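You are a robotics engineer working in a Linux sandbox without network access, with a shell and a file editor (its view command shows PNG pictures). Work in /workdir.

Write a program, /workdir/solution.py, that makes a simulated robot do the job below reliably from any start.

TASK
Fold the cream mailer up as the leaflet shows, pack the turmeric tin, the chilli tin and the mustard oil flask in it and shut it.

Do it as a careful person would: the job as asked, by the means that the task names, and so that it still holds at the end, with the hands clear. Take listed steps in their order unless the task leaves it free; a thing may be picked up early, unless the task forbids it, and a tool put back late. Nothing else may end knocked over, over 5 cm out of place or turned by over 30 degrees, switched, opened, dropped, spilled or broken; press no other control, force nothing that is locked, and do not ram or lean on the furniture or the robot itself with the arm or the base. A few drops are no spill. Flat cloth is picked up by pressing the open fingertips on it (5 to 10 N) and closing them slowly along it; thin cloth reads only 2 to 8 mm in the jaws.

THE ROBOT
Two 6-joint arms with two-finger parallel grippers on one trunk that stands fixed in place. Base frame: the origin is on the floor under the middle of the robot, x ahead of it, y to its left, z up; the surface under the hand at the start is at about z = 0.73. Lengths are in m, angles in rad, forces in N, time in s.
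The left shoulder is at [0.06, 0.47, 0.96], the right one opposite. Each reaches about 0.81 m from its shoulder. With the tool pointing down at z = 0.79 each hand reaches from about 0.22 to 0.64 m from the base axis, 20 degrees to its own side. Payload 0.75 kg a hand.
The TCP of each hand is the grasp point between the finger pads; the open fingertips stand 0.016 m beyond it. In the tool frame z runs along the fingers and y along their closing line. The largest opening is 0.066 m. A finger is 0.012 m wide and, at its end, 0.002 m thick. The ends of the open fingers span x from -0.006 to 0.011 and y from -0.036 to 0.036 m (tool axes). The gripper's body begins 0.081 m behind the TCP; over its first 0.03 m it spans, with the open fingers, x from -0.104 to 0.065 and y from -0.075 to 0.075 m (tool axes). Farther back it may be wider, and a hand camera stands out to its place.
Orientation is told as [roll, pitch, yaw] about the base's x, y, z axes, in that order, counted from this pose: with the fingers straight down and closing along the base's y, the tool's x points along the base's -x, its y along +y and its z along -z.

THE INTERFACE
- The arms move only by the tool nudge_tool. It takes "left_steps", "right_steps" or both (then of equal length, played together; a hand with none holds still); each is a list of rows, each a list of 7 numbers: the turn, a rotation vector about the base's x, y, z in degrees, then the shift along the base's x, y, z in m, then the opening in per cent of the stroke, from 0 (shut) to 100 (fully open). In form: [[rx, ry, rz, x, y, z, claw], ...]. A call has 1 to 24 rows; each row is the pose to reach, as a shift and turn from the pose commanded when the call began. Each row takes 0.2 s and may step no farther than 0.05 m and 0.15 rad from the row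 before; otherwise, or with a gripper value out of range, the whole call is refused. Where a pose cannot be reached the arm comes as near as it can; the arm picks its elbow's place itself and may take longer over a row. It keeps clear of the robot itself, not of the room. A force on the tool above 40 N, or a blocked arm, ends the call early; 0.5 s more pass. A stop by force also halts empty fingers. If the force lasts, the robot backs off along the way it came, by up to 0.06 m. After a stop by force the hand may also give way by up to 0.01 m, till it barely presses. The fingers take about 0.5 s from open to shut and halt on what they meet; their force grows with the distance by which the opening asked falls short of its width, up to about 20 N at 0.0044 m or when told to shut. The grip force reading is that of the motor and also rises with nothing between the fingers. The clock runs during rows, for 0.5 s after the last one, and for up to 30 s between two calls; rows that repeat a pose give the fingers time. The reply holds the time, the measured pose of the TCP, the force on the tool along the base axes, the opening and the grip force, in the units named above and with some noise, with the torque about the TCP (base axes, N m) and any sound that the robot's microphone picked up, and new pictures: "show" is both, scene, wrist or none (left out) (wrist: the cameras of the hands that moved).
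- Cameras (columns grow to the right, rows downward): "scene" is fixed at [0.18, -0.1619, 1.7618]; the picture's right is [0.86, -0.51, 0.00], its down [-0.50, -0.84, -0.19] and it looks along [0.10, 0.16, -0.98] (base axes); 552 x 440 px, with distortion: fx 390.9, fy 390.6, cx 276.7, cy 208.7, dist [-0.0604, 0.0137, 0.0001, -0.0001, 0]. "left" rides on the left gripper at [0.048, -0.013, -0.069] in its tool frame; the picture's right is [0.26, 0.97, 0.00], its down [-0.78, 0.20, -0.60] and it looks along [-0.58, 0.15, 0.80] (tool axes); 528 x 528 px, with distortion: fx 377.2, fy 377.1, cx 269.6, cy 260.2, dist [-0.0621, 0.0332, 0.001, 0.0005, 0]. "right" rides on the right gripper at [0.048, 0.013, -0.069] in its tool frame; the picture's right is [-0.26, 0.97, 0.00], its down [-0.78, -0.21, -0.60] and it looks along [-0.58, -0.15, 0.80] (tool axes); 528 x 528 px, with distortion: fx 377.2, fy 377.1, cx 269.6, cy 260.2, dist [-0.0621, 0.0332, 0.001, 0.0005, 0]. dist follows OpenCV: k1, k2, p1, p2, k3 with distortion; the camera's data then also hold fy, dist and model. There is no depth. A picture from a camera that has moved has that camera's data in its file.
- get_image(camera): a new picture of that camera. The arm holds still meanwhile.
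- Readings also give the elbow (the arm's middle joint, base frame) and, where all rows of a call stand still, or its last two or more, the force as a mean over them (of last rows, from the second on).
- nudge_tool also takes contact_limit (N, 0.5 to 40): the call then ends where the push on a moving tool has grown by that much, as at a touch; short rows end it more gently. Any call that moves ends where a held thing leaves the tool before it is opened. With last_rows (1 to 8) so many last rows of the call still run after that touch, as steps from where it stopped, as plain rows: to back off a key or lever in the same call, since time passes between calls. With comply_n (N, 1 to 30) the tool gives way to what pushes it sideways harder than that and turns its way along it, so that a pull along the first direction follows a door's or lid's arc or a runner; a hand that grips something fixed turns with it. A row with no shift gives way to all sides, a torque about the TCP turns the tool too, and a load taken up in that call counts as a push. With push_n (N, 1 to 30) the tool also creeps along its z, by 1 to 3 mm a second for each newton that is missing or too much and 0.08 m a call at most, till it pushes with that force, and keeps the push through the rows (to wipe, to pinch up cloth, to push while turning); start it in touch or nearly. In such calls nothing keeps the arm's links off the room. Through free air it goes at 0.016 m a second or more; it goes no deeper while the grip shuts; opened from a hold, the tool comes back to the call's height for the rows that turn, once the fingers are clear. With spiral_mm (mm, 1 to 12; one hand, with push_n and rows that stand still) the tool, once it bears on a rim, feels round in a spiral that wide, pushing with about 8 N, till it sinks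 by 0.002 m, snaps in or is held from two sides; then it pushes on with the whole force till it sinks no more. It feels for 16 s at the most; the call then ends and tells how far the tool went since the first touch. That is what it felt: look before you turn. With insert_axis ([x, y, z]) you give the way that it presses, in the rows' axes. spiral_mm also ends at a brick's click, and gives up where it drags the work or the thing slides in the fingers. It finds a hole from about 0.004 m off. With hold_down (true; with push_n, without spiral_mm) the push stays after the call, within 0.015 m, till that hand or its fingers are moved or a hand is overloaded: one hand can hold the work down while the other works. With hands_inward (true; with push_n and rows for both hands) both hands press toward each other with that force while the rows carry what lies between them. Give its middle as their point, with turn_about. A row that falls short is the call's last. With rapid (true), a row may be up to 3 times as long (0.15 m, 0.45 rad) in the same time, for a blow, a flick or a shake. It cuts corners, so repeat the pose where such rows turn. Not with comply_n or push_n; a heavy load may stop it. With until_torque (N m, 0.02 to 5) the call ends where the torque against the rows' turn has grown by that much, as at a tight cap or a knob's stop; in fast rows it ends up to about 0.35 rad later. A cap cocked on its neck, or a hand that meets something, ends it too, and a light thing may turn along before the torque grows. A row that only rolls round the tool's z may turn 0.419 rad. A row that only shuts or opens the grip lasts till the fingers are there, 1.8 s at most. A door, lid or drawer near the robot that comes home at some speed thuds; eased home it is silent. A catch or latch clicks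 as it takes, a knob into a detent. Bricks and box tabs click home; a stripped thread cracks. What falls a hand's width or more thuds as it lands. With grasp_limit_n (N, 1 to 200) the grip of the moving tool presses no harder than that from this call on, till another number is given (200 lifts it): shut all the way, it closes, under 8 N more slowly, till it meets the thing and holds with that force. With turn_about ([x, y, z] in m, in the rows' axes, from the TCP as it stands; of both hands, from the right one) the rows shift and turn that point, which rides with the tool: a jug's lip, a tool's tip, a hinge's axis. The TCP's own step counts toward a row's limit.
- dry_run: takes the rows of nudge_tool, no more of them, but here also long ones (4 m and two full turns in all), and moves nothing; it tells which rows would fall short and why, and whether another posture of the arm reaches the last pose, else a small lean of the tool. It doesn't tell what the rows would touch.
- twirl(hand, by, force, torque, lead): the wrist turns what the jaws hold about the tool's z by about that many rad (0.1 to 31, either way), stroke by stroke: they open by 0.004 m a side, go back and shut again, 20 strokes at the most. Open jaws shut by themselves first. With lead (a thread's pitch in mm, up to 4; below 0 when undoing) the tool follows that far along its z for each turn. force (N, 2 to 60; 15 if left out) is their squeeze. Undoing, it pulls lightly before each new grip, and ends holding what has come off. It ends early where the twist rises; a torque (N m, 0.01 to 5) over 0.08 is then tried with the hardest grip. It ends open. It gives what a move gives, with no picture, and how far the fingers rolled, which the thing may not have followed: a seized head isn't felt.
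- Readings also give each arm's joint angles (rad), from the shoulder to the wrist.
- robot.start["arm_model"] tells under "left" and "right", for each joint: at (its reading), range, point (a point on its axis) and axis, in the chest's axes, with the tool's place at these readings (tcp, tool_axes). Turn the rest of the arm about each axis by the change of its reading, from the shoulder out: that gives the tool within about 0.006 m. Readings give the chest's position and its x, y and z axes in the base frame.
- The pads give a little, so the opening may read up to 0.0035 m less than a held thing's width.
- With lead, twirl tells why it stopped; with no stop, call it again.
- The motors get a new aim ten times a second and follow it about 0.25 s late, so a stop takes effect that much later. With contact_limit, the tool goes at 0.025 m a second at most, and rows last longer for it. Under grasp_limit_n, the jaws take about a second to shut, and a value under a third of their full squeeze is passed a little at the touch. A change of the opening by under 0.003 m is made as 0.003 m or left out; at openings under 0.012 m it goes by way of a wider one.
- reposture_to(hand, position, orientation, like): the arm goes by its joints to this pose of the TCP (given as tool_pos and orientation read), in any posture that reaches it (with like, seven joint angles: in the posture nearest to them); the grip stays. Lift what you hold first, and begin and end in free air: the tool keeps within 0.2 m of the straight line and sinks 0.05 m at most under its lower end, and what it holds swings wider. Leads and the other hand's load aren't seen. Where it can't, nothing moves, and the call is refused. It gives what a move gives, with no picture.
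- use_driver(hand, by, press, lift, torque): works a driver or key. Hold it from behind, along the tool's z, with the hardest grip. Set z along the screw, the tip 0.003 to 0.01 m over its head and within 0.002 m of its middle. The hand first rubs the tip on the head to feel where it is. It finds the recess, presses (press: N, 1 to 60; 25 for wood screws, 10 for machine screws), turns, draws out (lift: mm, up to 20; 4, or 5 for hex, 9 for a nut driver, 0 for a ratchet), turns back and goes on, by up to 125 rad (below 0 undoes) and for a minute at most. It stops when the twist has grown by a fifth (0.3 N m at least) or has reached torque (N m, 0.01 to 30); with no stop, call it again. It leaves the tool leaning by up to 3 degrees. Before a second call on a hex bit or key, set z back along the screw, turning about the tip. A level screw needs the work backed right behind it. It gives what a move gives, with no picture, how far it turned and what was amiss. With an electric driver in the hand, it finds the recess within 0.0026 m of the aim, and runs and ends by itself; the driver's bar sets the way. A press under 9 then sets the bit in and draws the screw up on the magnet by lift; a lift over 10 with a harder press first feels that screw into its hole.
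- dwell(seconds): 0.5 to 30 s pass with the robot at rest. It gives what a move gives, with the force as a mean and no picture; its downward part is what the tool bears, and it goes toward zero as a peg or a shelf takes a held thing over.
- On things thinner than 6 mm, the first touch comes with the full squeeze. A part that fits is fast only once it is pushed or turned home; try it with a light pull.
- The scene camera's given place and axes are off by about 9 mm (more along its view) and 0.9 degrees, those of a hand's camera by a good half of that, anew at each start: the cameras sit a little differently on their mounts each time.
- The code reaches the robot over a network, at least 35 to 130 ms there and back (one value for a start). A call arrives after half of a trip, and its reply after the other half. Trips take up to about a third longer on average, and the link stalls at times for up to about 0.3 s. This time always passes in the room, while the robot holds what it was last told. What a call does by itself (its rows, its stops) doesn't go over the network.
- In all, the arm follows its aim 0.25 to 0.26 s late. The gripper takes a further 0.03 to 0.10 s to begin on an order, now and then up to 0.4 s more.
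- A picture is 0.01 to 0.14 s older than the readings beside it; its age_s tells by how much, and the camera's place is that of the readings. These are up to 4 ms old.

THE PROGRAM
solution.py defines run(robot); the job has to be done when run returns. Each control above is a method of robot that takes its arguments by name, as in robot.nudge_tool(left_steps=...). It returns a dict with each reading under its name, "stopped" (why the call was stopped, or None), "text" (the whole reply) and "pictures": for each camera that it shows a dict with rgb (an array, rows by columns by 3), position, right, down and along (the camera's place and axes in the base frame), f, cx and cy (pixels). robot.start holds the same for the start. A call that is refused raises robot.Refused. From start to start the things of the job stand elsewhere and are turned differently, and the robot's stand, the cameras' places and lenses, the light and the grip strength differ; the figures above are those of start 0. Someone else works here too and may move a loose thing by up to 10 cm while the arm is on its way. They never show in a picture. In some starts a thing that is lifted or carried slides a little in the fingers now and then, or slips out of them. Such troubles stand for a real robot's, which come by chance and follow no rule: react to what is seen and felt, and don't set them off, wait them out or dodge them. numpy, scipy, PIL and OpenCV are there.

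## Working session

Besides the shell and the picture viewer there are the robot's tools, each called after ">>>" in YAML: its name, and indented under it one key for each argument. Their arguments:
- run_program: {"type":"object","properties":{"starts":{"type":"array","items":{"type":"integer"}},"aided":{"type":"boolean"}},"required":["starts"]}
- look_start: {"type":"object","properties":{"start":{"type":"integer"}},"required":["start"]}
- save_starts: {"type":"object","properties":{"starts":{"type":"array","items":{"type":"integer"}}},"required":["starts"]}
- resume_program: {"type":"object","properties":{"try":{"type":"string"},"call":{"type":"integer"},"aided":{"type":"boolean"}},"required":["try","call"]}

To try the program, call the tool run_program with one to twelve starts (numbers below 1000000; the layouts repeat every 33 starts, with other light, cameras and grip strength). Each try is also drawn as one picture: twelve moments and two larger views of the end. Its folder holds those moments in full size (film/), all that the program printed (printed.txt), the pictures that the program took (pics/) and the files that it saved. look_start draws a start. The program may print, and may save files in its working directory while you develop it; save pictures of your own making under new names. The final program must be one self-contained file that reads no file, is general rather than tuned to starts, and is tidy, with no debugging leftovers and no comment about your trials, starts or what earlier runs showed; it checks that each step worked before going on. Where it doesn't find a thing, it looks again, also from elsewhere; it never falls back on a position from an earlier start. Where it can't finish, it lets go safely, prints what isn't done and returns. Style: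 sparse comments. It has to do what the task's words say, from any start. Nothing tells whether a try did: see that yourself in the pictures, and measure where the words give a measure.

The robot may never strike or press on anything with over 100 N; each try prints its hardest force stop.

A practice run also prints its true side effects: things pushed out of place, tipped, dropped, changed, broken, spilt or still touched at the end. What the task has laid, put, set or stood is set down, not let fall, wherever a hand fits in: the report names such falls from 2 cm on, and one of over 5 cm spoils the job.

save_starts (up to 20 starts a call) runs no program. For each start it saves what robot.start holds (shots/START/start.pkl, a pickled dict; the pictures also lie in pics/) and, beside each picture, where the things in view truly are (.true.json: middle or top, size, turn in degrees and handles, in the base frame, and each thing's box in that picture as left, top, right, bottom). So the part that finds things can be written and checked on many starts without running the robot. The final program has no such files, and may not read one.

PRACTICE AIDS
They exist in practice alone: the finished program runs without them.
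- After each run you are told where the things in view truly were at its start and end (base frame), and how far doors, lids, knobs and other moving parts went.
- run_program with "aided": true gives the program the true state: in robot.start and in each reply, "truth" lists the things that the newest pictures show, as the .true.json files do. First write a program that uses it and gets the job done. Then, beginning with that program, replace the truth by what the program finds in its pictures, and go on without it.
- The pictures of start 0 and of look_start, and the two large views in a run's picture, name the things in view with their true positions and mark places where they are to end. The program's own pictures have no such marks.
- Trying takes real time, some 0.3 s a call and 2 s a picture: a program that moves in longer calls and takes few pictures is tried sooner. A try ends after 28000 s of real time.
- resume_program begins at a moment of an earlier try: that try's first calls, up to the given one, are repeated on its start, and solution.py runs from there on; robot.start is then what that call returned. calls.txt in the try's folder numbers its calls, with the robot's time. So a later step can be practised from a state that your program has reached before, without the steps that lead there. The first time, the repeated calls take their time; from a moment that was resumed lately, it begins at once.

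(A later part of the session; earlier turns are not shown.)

View /tmp/v.png

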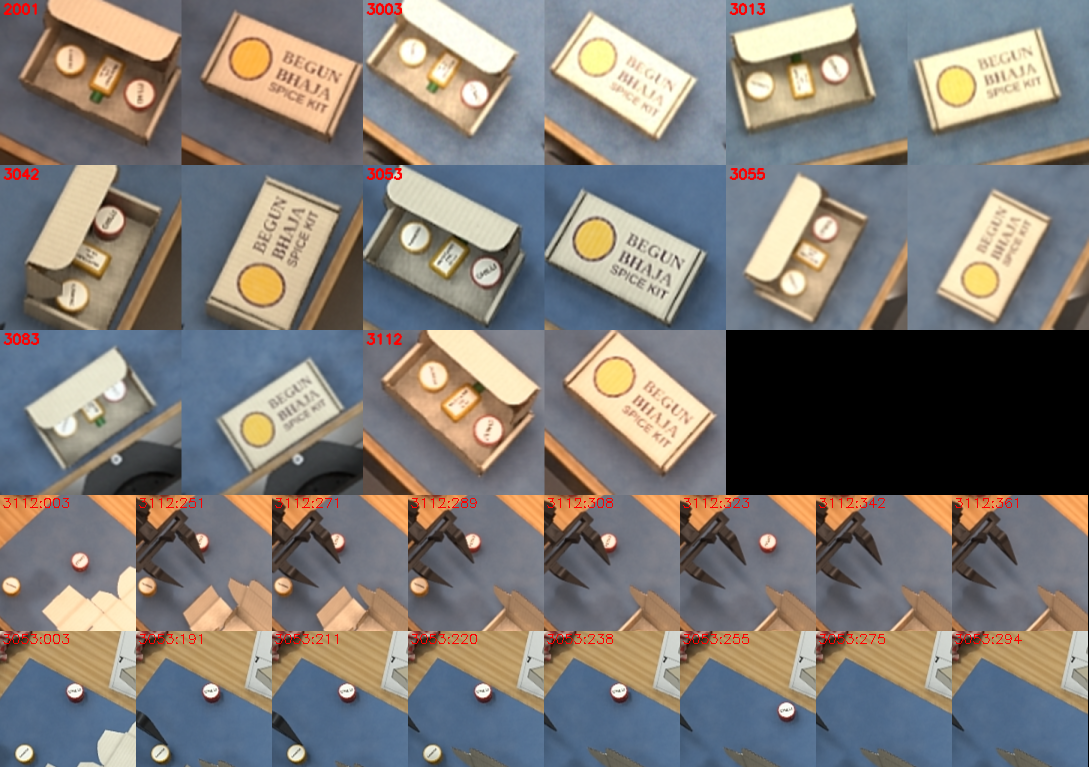

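>>> run_program:
  starts: [4952,4955,4960,4964,4972,4973,4974,4976,4978,4979,4981,4982]

```text
start 4952: the program ran to its end; ended at 783 s after 337 calls; force stops 0; side effects: none; picture: runs/085_start4952/film.png
truly, at the start (base frame, m): cream mailer middle [0.398, -0.12, 0.743], turned -90.0 degrees; turmeric tin middle [0.434, 0.138, 0.755], turned -146.0 degrees; cream mailer inside top [0.402, -0.12, 0.744], turned -90.0 degrees; chilli tin middle [0.636, 0.179, 0.755], turned 109.0 degrees; mustard oil flask middle [0.446, -0.383, 0.752], turned -20.0 degrees; cream mailer right front ear middle [0.323, -0.23, 0.743], turned to -0.0 degrees (shut 90.0, open 0.0); cream mailer right outer wall middle [0.398, -0.237, 0.743], turned to 0.0 degrees (shut 90.0, open 0.0); cream mailer right wall top middle [0.398, -0.265, 0.743], turned to -0.0 degrees (shut 90.0, open 0.0); cream mailer right inner wall middle [0.398, -0.293, 0.743], turned to -0.0 degrees (shut 90.0, open 0.0); cream mailer front wall middle [0.321, -0.12, 0.743], turned to 0.0 degrees (shut 90.0, open 0.0); cream mailer left front ear middle [0.323, -0.009, 0.743], turned to -0.0 degrees (shut 90.0, open 0.0); cream mailer right back ear middle [0.473, -0.23, 0.743], turned to 0.0 degrees (shut 90.0, open 0.0); cream mailer left inner wall middle [0.398, 0.053, 0.743], turned to -0.0 degrees (shut 90.0, open 0.0); cream mailer left wall top middle [0.398, 0.025, 0.743], turned to -0.0 degrees (shut 90.0, open 0.0); cream mailer left outer wall middle [0.398, -0.003, 0.743], turned to 0.0 degrees (shut 90.0, open 0.0); cream mailer back wall middle [0.475, -0.12, 0.743], turned to -0.0 degrees (shut 90.0, open 0.0)
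truly, at the end (base frame, m): cream mailer right wall top middle [0.349, -0.109, 0.795], turned to 95.8 degrees (shut 90.0, open 0.0); cream mailer left wall top middle [0.337, 0.068, 0.795], turned to 96.1 degrees (shut 90.0, open 0.0); cream mailer right outer wall middle [0.349, -0.112, 0.769], turned to 89.5 degrees (shut 90.0, open 0.0); cream mailer right lid wing middle [0.347, -0.102, 0.774], turned to 93.1 degrees (shut 90.0, open 0.0); cream mailer right inner wall middle [0.349, -0.107, 0.769], turned to 83.4 degrees (shut 90.0, open 0.0); cream mailer left outer wall middle [0.337, 0.07, 0.769], turned to 89.5 degrees (shut 90.0, open 0.0); cream mailer left lid wing middle [0.336, 0.06, 0.774], turned to 93.0 degrees (shut 90.0, open 0.0); cream mailer left inner wall middle [0.337, 0.065, 0.769], turned to 83.0 degrees (shut 90.0, open 0.0); cream mailer lid middle [0.343, -0.021, 0.793], turned to 90.8 degrees (shut 90.0, open 0.0); cream mailer front wall middle [0.292, -0.024, 0.769], turned to 89.0 degrees (shut 90.0, open 0.0); cream mailer tuck flap middle [0.294, -0.024, 0.768], turned to 88.8 degrees (shut 90.0, open 0.0); blue styling board middle [0.463, -0.12, 0.736], turned -90.0 degrees; cream mailer back wall middle [0.393, -0.018, 0.769], turned to 91.5 degrees (shut 90.0, open 0.0)
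truly, parts that move: cream mailer right front ear turns from 90 (shut) to 0 (open) degrees: -0 at the start, -27.4 to 163.1 on the way, 89.4 at the end; cream mailer right outer wall turns from 90 (shut) to 0 (open) degrees: 0 at the start, 0 to 91.3 on the way, 89.5 at the end; cream mailer right wall top turns from 90 (shut) to 0 (open) degrees: -0 at the start, -0 to 97.6 on the way, 95.8 at the end; cream mailer right inner wall turns from 90 (shut) to 0 (open) degrees: -0 at the start, -0 to 108.4 on the way, 83.4 at the end; cream mailer front wall turns from 90 (shut) to 0 (open) degrees: 0 at the start, 0 to 148.9 on the way, 89 at the end; cream mailer left front ear turns from 90 (shut) to 0 (open) degrees: -0 at the start, -27.4 to 161 on the way, 89.4 at the end; cream mailer right back ear turns from 90 (shut) to 0 (open) degrees: 0 at the start, -1 to 167.7 on the way, 89.5 at the end; cream mailer left inner wall turns from 90 (shut) to 0 (open) degrees: -0 at the start, -0.8 to 106.2 on the way, 83 at the end
The mailer is folded, packed and shut.

start 4955: the program ran to its end; ended at 781 s after 337 calls; force stops 0; side effects: none; picture: runs/085_start4955/film.png
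truly, at the start (base frame, m): cream mailer middle [0.348, -0.12, 0.743], turned -90.0 degrees; turmeric tin middle [0.362, 0.224, 0.755], turned 162.0 degrees; cream mailer inside top [0.352, -0.12, 0.744], turned -90.0 degrees; chilli tin middle [0.478, 0.059, 0.755], turned 13.0 degrees; mustard oil flask middle [0.427, -0.501, 0.752], turned 145.0 degrees; cream mailer right inner wall middle [0.348, -0.293, 0.743], turned to -0.0 degrees (shut 90.0, open 0.0); cream mailer right wall top middle [0.348, -0.265, 0.743], turned to -0.0 degrees (shut 90.0, open 0.0); cream mailer right outer wall middle [0.348, -0.237, 0.743], turned to 0.0 degrees (shut 90.0, open 0.0); cream mailer right back ear middle [0.423, -0.23, 0.743], turned to 0.0 degrees (shut 90.0, open 0.0); cream mailer right front ear middle [0.273, -0.23, 0.743], turned to -0.0 degrees (shut 90.0, open 0.0); cream mailer right lid wing middle [0.502, -0.222, 0.743], turned to 0.0 degrees (shut 90.0, open 0.0); cream mailer back wall middle [0.425, -0.12, 0.743], turned to -0.0 degrees (shut 90.0, open 0.0); blue styling board middle [0.413, -0.12, 0.736], turned -90.0 degrees; cream mailer lid middle [0.501, -0.12, 0.743], turned to -0.0 degrees (shut 90.0, open 0.0); cream mailer front wall middle [0.271, -0.12, 0.743], turned to 0.0 degrees (shut 90.0, open 0.0); cream mailer left inner wall middle [0.348, 0.053, 0.743], turned to -0.0 degrees (shut 90.0, open 0.0)
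truly, at the end (base frame, m): cream mailer right wall top middle [0.342, -0.108, 0.795], turned to 95.8 degrees (shut 90.0, open 0.0); cream mailer left wall top middle [0.336, 0.07, 0.795], turned to 96.8 degrees (shut 90.0, open 0.0); cream mailer right outer wall middle [0.342, -0.11, 0.769], turned to 89.5 degrees (shut 90.0, open 0.0); cream mailer right lid wing middle [0.341, -0.1, 0.774], turned to 93.5 degrees (shut 90.0, open 0.0); cream mailer right inner wall middle [0.342, -0.105, 0.769], turned to 83.4 degrees (shut 90.0, open 0.0); cream mailer left outer wall middle [0.336, 0.072, 0.769], turned to 89.5 degrees (shut 90.0, open 0.0); cream mailer left lid wing middle [0.335, 0.062, 0.774], turned to 93.8 degrees (shut 90.0, open 0.0); cream mailer left inner wall middle [0.336, 0.067, 0.769], turned to 82.4 degrees (shut 90.0, open 0.0); blue styling board middle [0.413, -0.12, 0.736], turned -90.0 degrees; cream mailer lid middle [0.339, -0.019, 0.793], turned to 90.9 degrees (shut 90.0, open 0.0); cream mailer front wall middle [0.287, -0.021, 0.769], turned to 89.0 degrees (shut 90.0, open 0.0); cream mailer tuck flap middle [0.289, -0.021, 0.768], turned to 88.6 degrees (shut 90.0, open 0.0); cream mailer back wall middle [0.389, -0.017, 0.769], turned to 91.5 degrees (shut 90.0, open 0.0); red towel middle [0.571, 0.378, 0.755], its own corners [[0.664, 0.306, 0.731], [0.557, 0.398, 0.731], [0.521, 0.312, 0.731], [0.652, 0.422, 0.731]], 21% lying open
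truly, parts that move: cream mailer right inner wall turns from 90 (shut) to 0 (open) degrees: -0 at the start, -0 to 107.5 on the way, 83.4 at the end; cream mailer right wall top turns from 90 (shut) to 0 (open) degrees: -0 at the start, -0 to 97.7 on the way, 95.8 at the end; cream mailer right outer wall turns from 90 (shut) to 0 (open) degrees: 0 at the start, 0 to 90.7 on the way, 89.5 at the end; cream mailer right back ear turns from 90 (shut) to 0 (open) degrees: 0 at the start, -1 to 167 on the way, 89.5 at the end; cream mailer right front ear turns from 90 (shut) to 0 (open) degrees: -0 at the start, -26 to 164.7 on the way, 89.4 at the end; cream mailer right lid wing turns from 90 (shut) to 0 (open) degrees: 0 at the start, -9.2 to 167 on the way, 93.5 at the end; cream mailer back wall turns from 90 (shut) to 0 (open) degrees: -0 at the start, -0.1 to 144.1 on the way, 91.5 at the end; cream mailer lid turns from 90 (shut) to 0 (open) degrees: -0 at the start, -2.4 to 90.9 on the way, 90.9 at the end
pack the turmeric tin: the turmeric tin is not where it was
The mailer is folded, packed and shut.

start 4960: the program ran to its end; ended at 915 s after 393 calls; force stops 0; side effects: none; picture: runs/085_start4960/film.png
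truly, at the start (base frame, m): cream mailer middle [0.348, -0.02, 0.743], turned -90.0 degrees; turmeric tin middle [0.292, 0.27, 0.755], turned 110.0 degrees; cream mailer inside top [0.352, -0.02, 0.744], turned -90.0 degrees; chilli tin middle [0.451, 0.197, 0.755], turned -177.0 degrees; mustard oil flask middle [0.439, -0.2, 0.752], turned 11.0 degrees; cream mailer right outer wall middle [0.348, -0.137, 0.743], turned to 0.0 degrees (shut 90.0, open 0.0); cream mailer right wall top middle [0.348, -0.165, 0.743], turned to -0.0 degrees (shut 90.0, open 0.0); cream mailer right front ear middle [0.273, -0.13, 0.743], turned to -0.0 degrees (shut 90.0, open 0.0); cream mailer right back ear middle [0.423, -0.13, 0.743], turned to 0.0 degrees (shut 90.0, open 0.0); cream mailer front wall middle [0.271, -0.02, 0.743], turned to 0.0 degrees (shut 90.0, open 0.0); cream mailer back wall middle [0.425, -0.02, 0.743], turned to -0.0 degrees (shut 90.0, open 0.0); blue styling board middle [0.413, -0.02, 0.736], turned -90.0 degrees; cream mailer right inner wall middle [0.348, -0.193, 0.743], turned to -0.0 degrees (shut 90.0, open 0.0); cream mailer left inner wall middle [0.348, 0.153, 0.743], turned to -0.0 degrees (shut 90.0, open 0.0); cream mailer right lid wing middle [0.502, -0.121, 0.743], turned to 0.0 degrees (shut 90.0, open 0.0); cream mailer lid middle [0.501, -0.02, 0.743], turned to -0.0 degrees (shut 90.0, open 0.0)
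truly, at the end (base frame, m): cream mailer right wall top middle [0.341, -0.103, 0.795], turned to 95.7 degrees (shut 90.0, open 0.0); cream mailer left wall top middle [0.332, 0.074, 0.795], turned to 95.7 degrees (shut 90.0, open 0.0); cream mailer right outer wall middle [0.341, -0.105, 0.769], turned to 89.5 degrees (shut 90.0, open 0.0); cream mailer right lid wing middle [0.34, -0.096, 0.774], turned to 92.4 degrees (shut 90.0, open 0.0); cream mailer left outer wall middle [0.332, 0.076, 0.769], turned to 89.5 degrees (shut 90.0, open 0.0); cream mailer left lid wing middle [0.332, 0.067, 0.774], turned to 92.4 degrees (shut 90.0, open 0.0); cream mailer right inner wall middle [0.341, -0.1, 0.769], turned to 83.5 degrees (shut 90.0, open 0.0); cream mailer left inner wall middle [0.332, 0.071, 0.769], turned to 83.5 degrees (shut 90.0, open 0.0); cream mailer lid middle [0.336, -0.015, 0.793], turned to 90.8 degrees (shut 90.0, open 0.0); cream mailer front wall middle [0.285, -0.017, 0.769], turned to 89.0 degrees (shut 90.0, open 0.0); cream mailer tuck flap middle [0.287, -0.017, 0.768], turned to 88.8 degrees (shut 90.0, open 0.0); cream mailer back wall middle [0.387, -0.012, 0.769], turned to 91.4 degrees (shut 90.0, open 0.0); blue styling board middle [0.413, -0.02, 0.736], turned -90.0 degrees; red towel middle [0.571, 0.478, 0.755], its own corners [[0.664, 0.406, 0.731], [0.557, 0.498, 0.731], [0.521, 0.412, 0.731], [0.651, 0.523, 0.731]], 21% lying open
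truly, parts that move: cream mailer right outer wall turns from 90 (shut) to 0 (open) degrees: 0 at the start, 0 to 90.8 on the way, 89.5 at the end; cream mailer right wall top turns from 90 (shut) to 0 (open) degrees: -0 at the start, -0 to 97.5 on the way, 95.7 at the end; cream mailer right front ear turns from 90 (shut) to 0 (open) degrees: -0 at the start, -28.7 to 163.9 on the way, 89.4 at the end; cream mailer right back ear turns from 90 (shut) to 0 (open) degrees: 0 at the start, -1 to 167.3 on the way, 89.5 at the end; cream mailer front wall turns from 90 (shut) to 0 (open) degrees: 0 at the start, 0 to 150.4 on the way, 89 at the end; cream mailer back wall turns from 90 (shut) to 0 (open) degrees: -0 at the start, -0 to 143.4 on the way, 91.4 at the end; cream mailer right inner wall turns from 90 (shut) to 0 (open) degrees: -0 at the start, -0 to 107.9 on the way, 83.5 at the end; cream mailer left inner wall turns from 90 (shut) to 0 (open) degrees: -0 at the start, -0.9 to 105.5 on the way, 83.5 at the end
pack the chilli tin: the chilli tin is not where it was
The mailer is folded, packed and shut.

start 4964: the program ran to its end; ended at 859 s after 368 calls; force stops 0; side effects: none; picture: runs/085_start4964/film.png
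truly, at the start (base frame, m): cream mailer middle [0.398, -0.12, 0.743], turned -90.0 degrees; turmeric tin middle [0.417, 0.192, 0.755], turned 101.0 degrees; cream mailer inside top [0.402, -0.12, 0.744], turned -90.0 degrees; chilli tin middle [0.571, 0.042, 0.755], turned -20.0 degrees; mustard oil flask middle [0.432, -0.386, 0.752], turned 90.0 degrees; cream mailer right wall top middle [0.398, -0.265, 0.743], turned to -0.0 degrees (shut 90.0, open 0.0); cream mailer right outer wall middle [0.398, -0.237, 0.743], turned to 0.0 degrees (shut 90.0, open 0.0); cream mailer right back ear middle [0.473, -0.23, 0.743], turned to 0.0 degrees (shut 90.0, open 0.0); cream mailer right inner wall middle [0.398, -0.293, 0.743], turned to -0.0 degrees (shut 90.0, open 0.0); cream mailer right front ear middle [0.323, -0.23, 0.743], turned to -0.0 degrees (shut 90.0, open 0.0); cream mailer right lid wing middle [0.552, -0.222, 0.743], turned to 0.0 degrees (shut 90.0, open 0.0); cream mailer back wall middle [0.475, -0.12, 0.743], turned to -0.0 degrees (shut 90.0, open 0.0); blue styling board middle [0.463, -0.12, 0.736], turned -90.0 degrees; cream mailer front wall middle [0.321, -0.12, 0.743], turned to 0.0 degrees (shut 90.0, open 0.0); cream mailer lid middle [0.551, -0.12, 0.743], turned to -0.0 degrees (shut 90.0, open 0.0); cream mailer tuck flap middle [0.624, -0.12, 0.743], turned to -0.0 degrees (shut 90.0, open 0.0)
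truly, at the end (base frame, m): cream mailer left wall top middle [0.336, 0.076, 0.795], turned to 96.7 degrees (shut 90.0, open 0.0); cream mailer right wall top middle [0.337, -0.102, 0.795], turned to 88.9 degrees (shut 90.0, open 0.0); cream mailer left outer wall middle [0.336, 0.078, 0.769], turned to 89.5 degrees (shut 90.0, open 0.0); cream mailer left lid wing middle [0.335, 0.069, 0.774], turned to 93.0 degrees (shut 90.0, open 0.0); cream mailer left inner wall middle [0.336, 0.073, 0.769], turned to 82.4 degrees (shut 90.0, open 0.0); cream mailer right outer wall middle [0.337, -0.104, 0.769], turned to 89.5 degrees (shut 90.0, open 0.0); cream mailer right lid wing middle [0.336, -0.095, 0.774], turned to 92.2 degrees (shut 90.0, open 0.0); cream mailer right inner wall middle [0.337, -0.099, 0.77], turned to 90.3 degrees (shut 90.0, open 0.0); cream mailer lid middle [0.336, -0.013, 0.793], turned to 90.9 degrees (shut 90.0, open 0.0); blue styling board middle [0.463, -0.12, 0.736], turned -90.0 degrees; cream mailer back wall middle [0.386, -0.013, 0.769], turned to 91.5 degrees (shut 90.0, open 0.0); cream mailer front wall middle [0.285, -0.013, 0.769], turned to 89.0 degrees (shut 90.0, open 0.0); cream mailer tuck flap middle [0.287, -0.013, 0.768], turned to 88.6 degrees (shut 90.0, open 0.0); red towel middle [0.621, 0.378, 0.755], its own corners [[0.714, 0.306, 0.731], [0.607, 0.398, 0.731], [0.571, 0.312, 0.731], [0.702, 0.422, 0.731]], 21% lying open
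truly, parts that move: cream mailer right wall top turns from 90 (shut) to 0 (open) degrees: -0 at the start, -0 to 90.8 on the way, 88.9 at the end; cream mailer right outer wall turns from 90 (shut) to 0 (open) degrees: 0 at the start, 0 to 91.1 on the way, 89.5 at the end; cream mailer right back ear turns from 90 (shut) to 0 (open) degrees: 0 at the start, -1.1 to 167.7 on the way, 90 at the end; cream mailer right inner wall turns from 90 (shut) to 0 (open) degrees: -0 at the start, -0 to 107.5 on the way, 90.3 at the end; cream mailer right front ear turns from 90 (shut) to 0 (open) degrees: -0 at the start, -23.6 to 162.1 on the way, 89.4 at the end; cream mailer right lid wing turns from 90 (shut) to 0 (open) degrees: 0 at the start, -10.7 to 164.7 on the way, 92.2 at the end; cream mailer back wall turns from 90 (shut) to 0 (open) degrees: -0 at the start, -0.1 to 144.5 on the way, 91.5 at the end; cream mailer front wall turns from 90 (shut) to 0 (open) degrees: 0 at the start, 0 to 147.6 on the way, 89 at the end
pack the chilli tin: the chilli tin is not where it was
The mailer is folded, packed and shut.

start 4972: the program ran to its end; ended at 840 s after 370 calls; force stops 0; side effects: none; picture: runs/085_start4972/film.png
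truly, at the start (base frame, m): cream mailer middle [0.248, -0.02, 0.743], turned -90.0 degrees; turmeric tin middle [0.279, 0.313, 0.755], turned -20.0 degrees; cream mailer inside top [0.252, -0.02, 0.744], turned -90.0 degrees; chilli tin middle [0.448, 0.179, 0.755], turned 90.0 degrees; mustard oil flask middle [0.357, -0.21, 0.752], turned -162.0 degrees; cream mailer right back ear middle [0.323, -0.13, 0.743], turned to 0.0 degrees (shut 90.0, open 0.0); cream mailer back wall middle [0.325, -0.02, 0.743], turned to -0.0 degrees (shut 90.0, open 0.0); cream mailer right lid wing middle [0.402, -0.121, 0.743], turned to 0.0 degrees (shut 90.0, open 0.0); cream mailer lid middle [0.401, -0.02, 0.743], turned to -0.0 degrees (shut 90.0, open 0.0); blue styling board middle [0.313, -0.02, 0.736], turned -90.0 degrees; cream mailer right outer wall middle [0.248, -0.137, 0.743], turned to 0.0 degrees (shut 90.0, open 0.0); cream mailer right wall top middle [0.248, -0.165, 0.743], turned to -0.0 degrees (shut 90.0, open 0.0); cream mailer tuck flap middle [0.474, -0.02, 0.743], turned to -0.0 degrees (shut 90.0, open 0.0); cream mailer right inner wall middle [0.248, -0.193, 0.743], turned to -0.0 degrees (shut 90.0, open 0.0); cream mailer left lid wing middle [0.402, 0.082, 0.743], turned to 0.0 degrees (shut 90.0, open 0.0); cream mailer left back ear middle [0.323, 0.091, 0.743], turned to 0.0 degrees (shut 90.0, open 0.0)
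truly, at the end (base frame, m): cream mailer right wall top middle [0.336, -0.104, 0.795], turned to 90.2 degrees (shut 90.0, open 0.0); cream mailer left wall top middle [0.329, 0.073, 0.795], turned to 95.9 degrees (shut 90.0, open 0.0); cream mailer right outer wall middle [0.336, -0.106, 0.769], turned to 89.5 degrees (shut 90.0, open 0.0); cream mailer right lid wing middle [0.335, -0.097, 0.774], turned to 91.4 degrees (shut 90.0, open 0.0); cream mailer left outer wall middle [0.329, 0.075, 0.769], turned to 89.5 degrees (shut 90.0, open 0.0); cream mailer left lid wing middle [0.328, 0.066, 0.774], turned to 92.9 degrees (shut 90.0, open 0.0); cream mailer right inner wall middle [0.336, -0.101, 0.77], turned to 89.0 degrees (shut 90.0, open 0.0); cream mailer left inner wall middle [0.329, 0.07, 0.769], turned to 83.3 degrees (shut 90.0, open 0.0); cream mailer lid middle [0.332, -0.015, 0.793], turned to 90.8 degrees (shut 90.0, open 0.0); cream mailer back wall middle [0.383, -0.013, 0.769], turned to 91.5 degrees (shut 90.0, open 0.0); cream mailer front wall middle [0.281, -0.018, 0.769], turned to 89.0 degrees (shut 90.0, open 0.0); cream mailer tuck flap middle [0.283, -0.017, 0.768], turned to 88.8 degrees (shut 90.0, open 0.0); blue styling board middle [0.313, -0.02, 0.736], turned -90.0 degrees; mailer leaflet middle [0.659, 0.096, 0.863], turned -89.0 degrees; red towel middle [0.471, 0.478, 0.755], its own corners [[0.564, 0.406, 0.731], [0.457, 0.498, 0.731], [0.421, 0.412, 0.731], [0.551, 0.523, 0.731]], 21% lying open
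truly, parts that move: cream mailer right back ear turns from 90 (shut) to 0 (open) degrees: 0 at the start, -0.8 to 166.4 on the way, 89.4 at the end; cream mailer back wall turns from 90 (shut) to 0 (open) degrees: -0 at the start, -0 to 143.3 on the way, 91.5 at the end; cream mailer right lid wing turns from 90 (shut) to 0 (open) degrees: 0 at the start, -6.8 to 165.3 on the way, 91.4 at the end; cream mailer lid turns from 90 (shut) to 0 (open) degrees: -0 at the start, -3 to 90.9 on the way, 90.8 at the end; cream mailer right outer wall turns from 90 (shut) to 0 (open) degrees: 0 at the start, -0.1 to 90.7 on the way, 89.5 at the end; cream mailer right wall top turns from 90 (shut) to 0 (open) degrees: -0 at the start, -0 to 91.5 on the way, 90.2 at the end; cream mailer tuck flap turns from 90 (shut) to 0 (open) degrees: -0 at the start, -0 to 138.1 on the way, 88.8 at the end; cream mailer right inner wall turns from 90 (shut) to 0 (open) degrees: -0 at the start, -0.2 to 107.8 on the way, 89 at the end
The mailer is folded, packed and shut.

start 4973: the program ran to its end; ended at 150 s after 101 calls; force stops 0; side effects: none; picture: runs/085_start4973/film.png
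truly, at the start (base frame, m): cream mailer middle [0.348, -0.02, 0.743], turned -90.0 degrees; turmeric tin middle [0.367, 0.297, 0.755], turned -112.0 degrees; cream mailer inside top [0.352, -0.02, 0.744], turned -90.0 degrees; chilli tin middle [0.498, 0.328, 0.755], turned 38.0 degrees; mustard oil flask middle [0.481, -0.376, 0.752], turned 80.0 degrees; cream mailer right outer wall middle [0.348, -0.137, 0.743], turned to 0.0 degrees (shut 90.0, open 0.0); cream mailer right front ear middle [0.273, -0.13, 0.743], turned to -0.0 degrees (shut 90.0, open 0.0); cream mailer right wall top middle [0.348, -0.165, 0.743], turned to -0.0 degrees (shut 90.0, open 0.0); cream mailer front wall middle [0.271, -0.02, 0.743], turned to 0.0 degrees (shut 90.0, open 0.0); cream mailer right back ear middle [0.423, -0.13, 0.743], turned to 0.0 degrees (shut 90.0, open 0.0); cream mailer back wall middle [0.425, -0.02, 0.743], turned to -0.0 degrees (shut 90.0, open 0.0); cream mailer right inner wall middle [0.348, -0.193, 0.743], turned to -0.0 degrees (shut 90.0, open 0.0); blue styling board middle [0.413, -0.02, 0.736], turned -90.0 degrees; cream mailer right lid wing middle [0.502, -0.122, 0.743], turned to 0.0 degrees (shut 90.0, open 0.0); cream mailer left inner wall middle [0.348, 0.153, 0.743], turned to -0.0 degrees (shut 90.0, open 0.0); cream mailer lid middle [0.501, -0.02, 0.743], turned to -0.0 degrees (shut 90.0, open 0.0)
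truly, at the end (base frame, m): cream mailer middle [0.348, -0.02, 0.743], turned -90.0 degrees; turmeric tin middle [0.367, 0.297, 0.755], turned -112.0 degrees; cream mailer inside top [0.352, -0.02, 0.744], turned -90.0 degrees; chilli tin middle [0.498, 0.328, 0.755], turned 38.0 degrees; mustard oil flask middle [0.481, -0.376, 0.752], turned 80.0 degrees; cream mailer right inner wall middle [0.348, -0.193, 0.743], turned to -0.0 degrees (shut 90.0, open 0.0); cream mailer right wall top middle [0.348, -0.165, 0.743], turned to -0.0 degrees (shut 90.0, open 0.0); cream mailer left inner wall middle [0.348, 0.153, 0.743], turned to -0.0 degrees (shut 90.0, open 0.0); cream mailer right outer wall middle [0.348, -0.137, 0.743], turned to 0.0 degrees (shut 90.0, open 0.0); cream mailer right front ear middle [0.273, -0.13, 0.743], turned to -0.0 degrees (shut 90.0, open 0.0); cream mailer left wall top middle [0.348, 0.125, 0.743], turned to -0.0 degrees (shut 90.0, open 0.0); cream mailer right back ear middle [0.423, -0.13, 0.743], turned to 0.0 degrees (shut 90.0, open 0.0); cream mailer left outer wall middle [0.348, 0.097, 0.743], turned to 0.0 degrees (shut 90.0, open 0.0); cream mailer left front ear middle [0.273, 0.09, 0.743], turned to -0.0 degrees (shut 90.0, open 0.0); red towel middle [0.571, 0.478, 0.755], its own corners [[0.664, 0.406, 0.731], [0.557, 0.498, 0.731], [0.521, 0.412, 0.731], [0.652, 0.522, 0.731]], 21% lying open; cream mailer left back ear middle [0.423, 0.09, 0.743], turned to 0.0 degrees (shut 90.0, open 0.0)
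truly, parts that move: cream mailer right outer wall turns from 90 (shut) to 0 (open) degrees: 0 at the start, 0 to 0 on the way, 0 at the end; cream mailer right front ear turns from 90 (shut) to 0 (open) degrees: -0 at the start, -0 to -0 on the way, -0 at the end; cream mailer right wall top turns from 90 (shut) to 0 (open) degrees: -0 at the start, -0 to -0 on the way, -0 at the end; cream mailer front wall turns from 90 (shut) to 0 (open) degrees: 0 at the start, 0 to 0 on the way, 0 at the end; cream mailer right back ear turns from 90 (shut) to 0 (open) degrees: 0 at the start, 0 to 0 on the way, 0 at the end; cream mailer back wall turns from 90 (shut) to 0 (open) degrees: -0 at the start, -0 to -0 on the way, -0 at the end; cream mailer right inner wall turns from 90 (shut) to 0 (open) degrees: -0 at the start, -0 to -0 on the way, -0 at the end; cream mailer right lid wing turns from 90 (shut) to 0 (open) degrees: 0 at the start, 0 to 0 on the way, 0 at the end
Not done: fold the mailer up, pack the turmeric tin, pack the chilli tin, pack the mustard oil flask, shut the mailer (the flat mailer was not found).

start 4974: the program ran to its end; ended at 744 s after 309 calls; force stops 0; side effects: none; picture: runs/085_start4974/film.png
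truly, at the start (base frame, m): cream mailer middle [0.398, -0.02, 0.743], turned -90.0 degrees; turmeric tin middle [0.389, 0.236, 0.755], turned -136.0 degrees; cream mailer inside top [0.402, -0.02, 0.744], turned -90.0 degrees; chilli tin middle [0.54, 0.188, 0.755], turned -14.0 degrees; mustard oil flask middle [0.464, -0.353, 0.752], turned 121.0 degrees; cream mailer right inner wall middle [0.398, -0.193, 0.743], turned to -0.0 degrees (shut 90.0, open 0.0); cream mailer right wall top middle [0.398, -0.165, 0.743], turned to -0.0 degrees (shut 90.0, open 0.0); cream mailer right outer wall middle [0.398, -0.137, 0.743], turned to 0.0 degrees (shut 90.0, open 0.0); cream mailer right front ear middle [0.323, -0.13, 0.743], turned to -0.0 degrees (shut 90.0, open 0.0); cream mailer left front ear middle [0.323, 0.091, 0.743], turned to -0.0 degrees (shut 90.0, open 0.0); cream mailer left inner wall middle [0.398, 0.153, 0.743], turned to -0.0 degrees (shut 90.0, open 0.0); cream mailer left wall top middle [0.398, 0.125, 0.743], turned to -0.0 degrees (shut 90.0, open 0.0); cream mailer right back ear middle [0.473, -0.13, 0.743], turned to 0.0 degrees (shut 90.0, open 0.0); cream mailer left outer wall middle [0.398, 0.097, 0.743], turned to 0.0 degrees (shut 90.0, open 0.0); cream mailer left back ear middle [0.473, 0.091, 0.743], turned to 0.0 degrees (shut 90.0, open 0.0); cream mailer front wall middle [0.321, -0.02, 0.743], turned to 0.0 degrees (shut 90.0, open 0.0)
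truly, at the end (base frame, m): cream mailer right wall top middle [0.339, -0.097, 0.795], turned to 87.3 degrees (shut 90.0, open 0.0); cream mailer left wall top middle [0.331, 0.08, 0.795], turned to 96.8 degrees (shut 90.0, open 0.0); cream mailer right outer wall middle [0.339, -0.099, 0.769], turned to 89.5 degrees (shut 90.0, open 0.0); cream mailer right lid wing middle [0.338, -0.09, 0.774], turned to 92.1 degrees (shut 90.0, open 0.0); cream mailer left outer wall middle [0.331, 0.083, 0.769], turned to 89.5 degrees (shut 90.0, open 0.0); cream mailer left lid wing middle [0.33, 0.073, 0.774], turned to 92.9 degrees (shut 90.0, open 0.0); cream mailer right inner wall middle [0.339, -0.094, 0.77], turned to 91.9 degrees (shut 90.0, open 0.0); cream mailer left inner wall middle [0.331, 0.078, 0.769], turned to 82.4 degrees (shut 90.0, open 0.0); cream mailer lid middle [0.335, -0.008, 0.793], turned to 90.7 degrees (shut 90.0, open 0.0); cream mailer front wall middle [0.283, -0.011, 0.769], turned to 89.0 degrees (shut 90.0, open 0.0); cream mailer tuck flap middle [0.285, -0.011, 0.768], turned to 88.8 degrees (shut 90.0, open 0.0); cream mailer back wall middle [0.385, -0.006, 0.769], turned to 91.4 degrees (shut 90.0, open 0.0); blue styling board middle [0.463, -0.02, 0.736], turned -90.0 degrees
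truly, parts that move: cream mailer right inner wall turns from 90 (shut) to 0 (open) degrees: -0 at the start, -0.7 to 107.8 on the way, 91.9 at the end; cream mailer right wall top turns from 90 (shut) to 0 (open) degrees: -0 at the start, -0.8 to 88.3 on the way, 87.3 at the end; cream mailer right outer wall turns from 90 (shut) to 0 (open) degrees: 0 at the start, 0 to 91 on the way, 89.5 at the end; cream mailer right front ear turns from 90 (shut) to 0 (open) degrees: -0 at the start, -23.8 to 161.2 on the way, 89.4 at the end; cream mailer left front ear turns from 90 (shut) to 0 (open) degrees: -0 at the start, -23.8 to 160.3 on the way, 89.4 at the end; cream mailer left inner wall turns from 90 (shut) to 0 (open) degrees: -0 at the start, -0.4 to 106.4 on the way, 82.4 at the end; cream mailer left wall top turns from 90 (shut) to 0 (open) degrees: -0 at the start, -1.4 to 103.2 on the way, 96.8 at the end; cream mailer right back ear turns from 90 (shut) to 0 (open) degrees: 0 at the start, -0.9 to 166 on the way, 89.5 at the end
The mailer is folded, packed and shut.

start 4976: the program ran to its end; ended at 914 s after 377 calls; force stops 0; side effects: none; picture: runs/085_start4976/film.png
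truly, at the start (base frame, m): cream mailer middle [0.348, -0.07, 0.743], turned -90.0 degrees; turmeric tin middle [0.356, 0.309, 0.755], turned -3.0 degrees; cream mailer inside top [0.352, -0.07, 0.744], turned -90.0 degrees; chilli tin middle [0.56, 0.258, 0.755], turned 52.0 degrees; mustard oil flask middle [0.345, -0.383, 0.752], turned 79.0 degrees; cream mailer right outer wall middle [0.348, -0.187, 0.743], turned to 0.0 degrees (shut 90.0, open 0.0); cream mailer front wall middle [0.271, -0.07, 0.743], turned to 0.0 degrees (shut 90.0, open 0.0); cream mailer right front ear middle [0.273, -0.18, 0.743], turned to -0.0 degrees (shut 90.0, open 0.0); cream mailer right wall top middle [0.348, -0.215, 0.743], turned to -0.0 degrees (shut 90.0, open 0.0); cream mailer back wall middle [0.425, -0.07, 0.743], turned to -0.0 degrees (shut 90.0, open 0.0); cream mailer right back ear middle [0.423, -0.18, 0.743], turned to 0.0 degrees (shut 90.0, open 0.0); blue styling board middle [0.413, -0.07, 0.736], turned -90.0 degrees; cream mailer left inner wall middle [0.348, 0.103, 0.743], turned to -0.0 degrees (shut 90.0, open 0.0); cream mailer right inner wall middle [0.348, -0.243, 0.743], turned to -0.0 degrees (shut 90.0, open 0.0); cream mailer left wall top middle [0.348, 0.075, 0.743], turned to -0.0 degrees (shut 90.0, open 0.0); cream mailer left outer wall middle [0.348, 0.047, 0.743], turned to 0.0 degrees (shut 90.0, open 0.0)
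truly, at the end (base frame, m): cream mailer right wall top middle [0.335, -0.109, 0.795], turned to 86.8 degrees (shut 90.0, open 0.0); cream mailer left wall top middle [0.331, 0.068, 0.795], turned to 96.6 degrees (shut 90.0, open 0.0); cream mailer left outer wall middle [0.331, 0.071, 0.769], turned to 89.5 degrees (shut 90.0, open 0.0); cream mailer right outer wall middle [0.335, -0.111, 0.769], turned to 89.5 degrees (shut 90.0, open 0.0); cream mailer right lid wing middle [0.334, -0.102, 0.774], turned to 91.7 degrees (shut 90.0, open 0.0); cream mailer left lid wing middle [0.33, 0.061, 0.774], turned to 93.5 degrees (shut 90.0, open 0.0); cream mailer right inner wall middle [0.335, -0.106, 0.77], turned to 92.4 degrees (shut 90.0, open 0.0); cream mailer left inner wall middle [0.331, 0.066, 0.769], turned to 82.6 degrees (shut 90.0, open 0.0); cream mailer lid middle [0.333, -0.02, 0.793], turned to 90.9 degrees (shut 90.0, open 0.0); cream mailer back wall middle [0.383, -0.019, 0.769], turned to 91.5 degrees (shut 90.0, open 0.0); cream mailer front wall middle [0.281, -0.021, 0.769], turned to 89.0 degrees (shut 90.0, open 0.0); cream mailer tuck flap middle [0.283, -0.021, 0.768], turned to 88.7 degrees (shut 90.0, open 0.0); blue styling board middle [0.413, -0.07, 0.736], turned -90.0 degrees; red towel middle [0.571, 0.428, 0.755], its own corners [[0.664, 0.356, 0.731], [0.557, 0.448, 0.731], [0.521, 0.362, 0.731], [0.652, 0.472, 0.731]], 21% lying open; mailer leaflet middle [0.735, -0.084, 0.863], turned -92.0 degrees
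truly, parts that move: cream mailer right outer wall turns from 90 (shut) to 0 (open) degrees: 0 at the start, 0 to 90.8 on the way, 89.5 at the end; cream mailer front wall turns from 90 (shut) to 0 (open) degrees: 0 at the start, 0 to 149.9 on the way, 89 at the end; cream mailer right front ear turns from 90 (shut) to 0 (open) degrees: -0 at the start, -27.7 to 163.8 on the way, 89.4 at the end; cream mailer right wall top turns from 90 (shut) to 0 (open) degrees: -0 at the start, -0 to 91.8 on the way, 86.8 at the end; cream mailer back wall turns from 90 (shut) to 0 (open) degrees: -0 at the start, -0 to 143.7 on the way, 91.5 at the end; cream mailer right back ear turns from 90 (shut) to 0 (open) degrees: 0 at the start, -0.9 to 165.2 on the way, 89.5 at the end; cream mailer left inner wall turns from 90 (shut) to 0 (open) degrees: -0 at the start, -0 to 106.4 on the way, 82.6 at the end; cream mailer right inner wall turns from 90 (shut) to 0 (open) degrees: -0 at the start, -1 to 108.1 on the way, 92.4 at the end
pack the chilli tin: the chilli tin is not where it was
The mailer is folded, packed and shut.

start 4978: the program ran to its end; ended at 889 s after 374 calls; force stops 0; side effects: none; picture: runs/085_start4978/film.png
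truly, at the start (base frame, m): cream mailer middle [0.348, -0.07, 0.743], turned -90.0 degrees; turmeric tin middle [0.299, 0.2, 0.755], turned 178.0 degrees; cream mailer inside top [0.352, -0.07, 0.744], turned -90.0 degrees; chilli tin middle [0.465, 0.185, 0.755], turned -154.0 degrees; mustard oil flask middle [0.32, -0.296, 0.752], turned 10.0 degrees; cream mailer right back ear middle [0.423, -0.18, 0.743], turned to 0.0 degrees (shut 90.0, open 0.0); cream mailer right outer wall middle [0.348, -0.187, 0.743], turned to 0.0 degrees (shut 90.0, open 0.0); cream mailer right wall top middle [0.348, -0.215, 0.743], turned to -0.0 degrees (shut 90.0, open 0.0); cream mailer right inner wall middle [0.348, -0.243, 0.743], turned to -0.0 degrees (shut 90.0, open 0.0); cream mailer back wall middle [0.425, -0.07, 0.743], turned to -0.0 degrees (shut 90.0, open 0.0); blue styling board middle [0.413, -0.07, 0.736], turned -90.0 degrees; cream mailer right front ear middle [0.273, -0.18, 0.743], turned to -0.0 degrees (shut 90.0, open 0.0); cream mailer right lid wing middle [0.502, -0.172, 0.743], turned to 0.0 degrees (shut 90.0, open 0.0); cream mailer lid middle [0.501, -0.07, 0.743], turned to -0.0 degrees (shut 90.0, open 0.0); cream mailer front wall middle [0.271, -0.07, 0.743], turned to 0.0 degrees (shut 90.0, open 0.0); cream mailer left back ear middle [0.423, 0.04, 0.743], turned to 0.0 degrees (shut 90.0, open 0.0)
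truly, at the end (base frame, m): cream mailer left wall top middle [0.33, 0.072, 0.795], turned to 96.8 degrees (shut 90.0, open 0.0); cream mailer right wall top middle [0.338, -0.105, 0.795], turned to 87.5 degrees (shut 90.0, open 0.0); cream mailer left outer wall middle [0.33, 0.074, 0.769], turned to 89.5 degrees (shut 90.0, open 0.0); cream mailer left lid wing middle [0.33, 0.065, 0.774], turned to 92.6 degrees (shut 90.0, open 0.0); cream mailer left inner wall middle [0.33, 0.069, 0.769], turned to 82.4 degrees (shut 90.0, open 0.0); cream mailer right outer wall middle [0.338, -0.108, 0.769], turned to 89.5 degrees (shut 90.0, open 0.0); cream mailer right lid wing middle [0.336, -0.098, 0.774], turned to 92.7 degrees (shut 90.0, open 0.0); cream mailer right inner wall middle [0.337, -0.103, 0.77], turned to 91.7 degrees (shut 90.0, open 0.0); cream mailer lid middle [0.334, -0.017, 0.793], turned to 90.9 degrees (shut 90.0, open 0.0); cream mailer back wall middle [0.384, -0.015, 0.769], turned to 91.5 degrees (shut 90.0, open 0.0); cream mailer front wall middle [0.283, -0.019, 0.769], turned to 89.0 degrees (shut 90.0, open 0.0); cream mailer tuck flap middle [0.285, -0.019, 0.768], turned to 88.6 degrees (shut 90.0, open 0.0); blue styling board middle [0.413, -0.07, 0.736], turned -90.0 degrees; red towel middle [0.571, 0.428, 0.755], its own corners [[0.664, 0.356, 0.731], [0.557, 0.448, 0.731], [0.521, 0.362, 0.731], [0.652, 0.472, 0.731]], 21% lying open; mailer leaflet middle [0.748, -0.126, 0.863], turned -97.0 degrees
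truly, parts that move: cream mailer right back ear turns from 90 (shut) to 0 (open) degrees: 0 at the start, -1.1 to 164.7 on the way, 89.5 at the end; cream mailer right outer wall turns from 90 (shut) to 0 (open) degrees: 0 at the start, 0 to 90.7 on the way, 89.5 at the end; cream mailer right wall top turns from 90 (shut) to 0 (open) degrees: -0 at the start, -0 to 89.2 on the way, 87.5 at the end; cream mailer right inner wall turns from 90 (shut) to 0 (open) degrees: -0 at the start, -1.1 to 108 on the way, 91.7 at the end; cream mailer back wall turns from 90 (shut) to 0 (open) degrees: -0 at the start, -0.1 to 144 on the way, 91.5 at the end; cream mailer right front ear turns from 90 (shut) to 0 (open) degrees: -0 at the start, -27.7 to 160.9 on the way, 89.4 at the end; cream mailer right lid wing turns from 90 (shut) to 0 (open) degrees: 0 at the start, -5.2 to 165.7 on the way, 92.7 at the end; cream mailer lid turns from 90 (shut) to 0 (open) degrees: -0 at the start, -3 to 90.9 on the way, 90.9 at the end
The mailer is folded, packed and shut.

start 4979: the program ran to its end; ended at 762 s after 330 calls; force stops 0; side effects: none; picture: runs/085_start4979/film.png
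truly, at the start (base frame, m): cream mailer middle [0.298, -0.07, 0.743], turned -90.0 degrees; turmeric tin middle [0.281, 0.173, 0.755], turned 113.0 degrees; cream mailer inside top [0.302, -0.07, 0.744], turned -90.0 degrees; chilli tin middle [0.421, 0.242, 0.755], turned 43.0 degrees; mustard oil flask middle [0.417, -0.298, 0.752], turned -99.0 degrees; cream mailer right back ear middle [0.373, -0.18, 0.743], turned to 0.0 degrees (shut 90.0, open 0.0); cream mailer right lid wing middle [0.453, -0.171, 0.743], turned to 0.0 degrees (shut 90.0, open 0.0); cream mailer right outer wall middle [0.298, -0.187, 0.743], turned to 0.0 degrees (shut 90.0, open 0.0); cream mailer right wall top middle [0.298, -0.215, 0.743], turned to -0.0 degrees (shut 90.0, open 0.0); cream mailer back wall middle [0.375, -0.07, 0.743], turned to -0.0 degrees (shut 90.0, open 0.0); cream mailer right inner wall middle [0.298, -0.243, 0.743], turned to -0.0 degrees (shut 90.0, open 0.0); blue styling board middle [0.363, -0.07, 0.736], turned -90.0 degrees; cream mailer lid middle [0.451, -0.07, 0.743], turned to -0.0 degrees (shut 90.0, open 0.0); cream mailer left inner wall middle [0.298, 0.103, 0.743], turned to -0.0 degrees (shut 90.0, open 0.0); cream mailer left wall top middle [0.298, 0.075, 0.743], turned to -0.0 degrees (shut 90.0, open 0.0); cream mailer right front ear middle [0.223, -0.18, 0.743], turned to -0.0 degrees (shut 90.0, open 0.0)
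truly, at the end (base frame, m): cream mailer right wall top middle [0.333, -0.112, 0.795], turned to 95.7 degrees (shut 90.0, open 0.0); cream mailer left wall top middle [0.328, 0.065, 0.795], turned to 96.7 degrees (shut 90.0, open 0.0); cream mailer right outer wall middle [0.333, -0.114, 0.769], turned to 89.5 degrees (shut 90.0, open 0.0); cream mailer right lid wing middle [0.331, -0.105, 0.774], turned to 92.2 degrees (shut 90.0, open 0.0); cream mailer right inner wall middle [0.332, -0.109, 0.769], turned to 83.5 degrees (shut 90.0, open 0.0); cream mailer left outer wall middle [0.328, 0.068, 0.769], turned to 89.5 degrees (shut 90.0, open 0.0); cream mailer left lid wing middle [0.327, 0.058, 0.774], turned to 93.3 degrees (shut 90.0, open 0.0); cream mailer left inner wall middle [0.328, 0.062, 0.769], turned to 82.4 degrees (shut 90.0, open 0.0); cream mailer lid middle [0.33, -0.023, 0.793], turned to 90.8 degrees (shut 90.0, open 0.0); blue styling board middle [0.363, -0.07, 0.736], turned -90.0 degrees; cream mailer front wall middle [0.279, -0.025, 0.769], turned to 89.0 degrees (shut 90.0, open 0.0); cream mailer tuck flap middle [0.281, -0.025, 0.768], turned to 88.8 degrees (shut 90.0, open 0.0); cream mailer back wall middle [0.381, -0.022, 0.769], turned to 91.5 degrees (shut 90.0, open 0.0); red towel middle [0.521, 0.428, 0.755], its own corners [[0.614, 0.356, 0.731], [0.507, 0.448, 0.731], [0.471, 0.362, 0.731], [0.601, 0.473, 0.731]], 21% lying open; mailer leaflet middle [0.685, -0.115, 0.863], turned -91.0 degrees
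truly, parts that move: cream mailer right back ear turns from 90 (shut) to 0 (open) degrees: 0 at the start, -0.9 to 166.3 on the way, 89.5 at the end; cream mailer right lid wing turns from 90 (shut) to 0 (open) degrees: 0 at the start, -10.8 to 164.7 on the way, 92.2 at the end; cream mailer right outer wall turns from 90 (shut) to 0 (open) degrees: 0 at the start, -0.1 to 90.6 on the way, 89.5 at the end; cream mailer right wall top turns from 90 (shut) to 0 (open) degrees: -0 at the start, -0 to 97.6 on the way, 95.7 at the end; cream mailer back wall turns from 90 (shut) to 0 (open) degrees: -0 at the start, -0.2 to 143.7 on the way, 91.5 at the end; cream mailer right inner wall turns from 90 (shut) to 0 (open) degrees: -0 at the start, -0 to 107.5 on the way, 83.5 at the end; cream mailer lid turns from 90 (shut) to 0 (open) degrees: -0 at the start, -3.6 to 90.9 on the way, 90.8 at the end; cream mailer left inner wall turns from 90 (shut) to 0 (open) degrees: -0 at the start, -0 to 106.2 on the way, 82.4 at the end
The mailer is folded, packed and shut.

start 4981: the program ran to its end; ended at 674 s after 289 calls; force stops 0; side effects: none; picture: runs/085_start4981/film.png
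truly, at the start (base frame, m): cream mailer middle [0.351, -0.048, 0.743], turned -90.0 degrees; turmeric tin middle [0.339, 0.274, 0.755], turned 44.0 degrees; cream mailer inside top [0.355, -0.048, 0.744], turned -90.0 degrees; chilli tin middle [0.475, 0.281, 0.755], turned 11.0 degrees; mustard oil flask middle [0.496, -0.344, 0.752], turned -1.0 degrees; cream mailer right outer wall middle [0.351, -0.165, 0.743], turned to 0.0 degrees (shut 90.0, open 0.0); cream mailer left inner wall middle [0.351, 0.125, 0.743], turned to -0.0 degrees (shut 90.0, open 0.0); cream mailer right front ear middle [0.276, -0.159, 0.743], turned to -0.0 degrees (shut 90.0, open 0.0); cream mailer right wall top middle [0.351, -0.193, 0.743], turned to -0.0 degrees (shut 90.0, open 0.0); cream mailer front wall middle [0.274, -0.048, 0.743], turned to 0.0 degrees (shut 90.0, open 0.0); cream mailer right back ear middle [0.426, -0.158, 0.743], turned to 0.0 degrees (shut 90.0, open 0.0); cream mailer left wall top middle [0.351, 0.097, 0.743], turned to -0.0 degrees (shut 90.0, open 0.0); cream mailer back wall middle [0.428, -0.048, 0.743], turned to -0.0 degrees (shut 90.0, open 0.0); cream mailer right inner wall middle [0.351, -0.221, 0.743], turned to -0.0 degrees (shut 90.0, open 0.0); blue styling board middle [0.416, -0.048, 0.736], turned -90.0 degrees; cream mailer left outer wall middle [0.351, 0.069, 0.743], turned to 0.0 degrees (shut 90.0, open 0.0)
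truly, at the end (base frame, m): cream mailer right wall top middle [0.335, -0.127, 0.795], turned to 97.0 degrees (shut 90.0, open 0.0); cream mailer left wall top middle [0.331, 0.05, 0.795], turned to 96.4 degrees (shut 90.0, open 0.0); cream mailer right outer wall middle [0.335, -0.13, 0.769], turned to 89.5 degrees (shut 90.0, open 0.0); cream mailer right lid wing middle [0.334, -0.12, 0.774], turned to 93.1 degrees (shut 90.0, open 0.0); cream mailer right inner wall middle [0.335, -0.124, 0.769], turned to 82.2 degrees (shut 90.0, open 0.0); cream mailer left outer wall middle [0.331, 0.052, 0.769], turned to 89.5 degrees (shut 90.0, open 0.0); cream mailer left lid wing middle [0.33, 0.043, 0.774], turned to 92.8 degrees (shut 90.0, open 0.0); cream mailer left inner wall middle [0.331, 0.047, 0.769], turned to 82.8 degrees (shut 90.0, open 0.0); cream mailer lid middle [0.333, -0.039, 0.793], turned to 90.8 degrees (shut 90.0, open 0.0); cream mailer back wall middle [0.384, -0.037, 0.769], turned to 91.5 degrees (shut 90.0, open 0.0); cream mailer tuck flap middle [0.284, -0.04, 0.768], turned to 88.8 degrees (shut 90.0, open 0.0); cream mailer front wall middle [0.282, -0.04, 0.769], turned to 89.0 degrees (shut 90.0, open 0.0); blue styling board middle [0.416, -0.048, 0.736], turned -90.0 degrees; mailer leaflet middle [0.72, -0.055, 0.863], turned -89.0 degrees; red towel middle [0.571, 0.478, 0.755], its own corners [[0.664, 0.406, 0.731], [0.557, 0.498, 0.731], [0.521, 0.412, 0.731], [0.651, 0.523, 0.731]], 21% lying open
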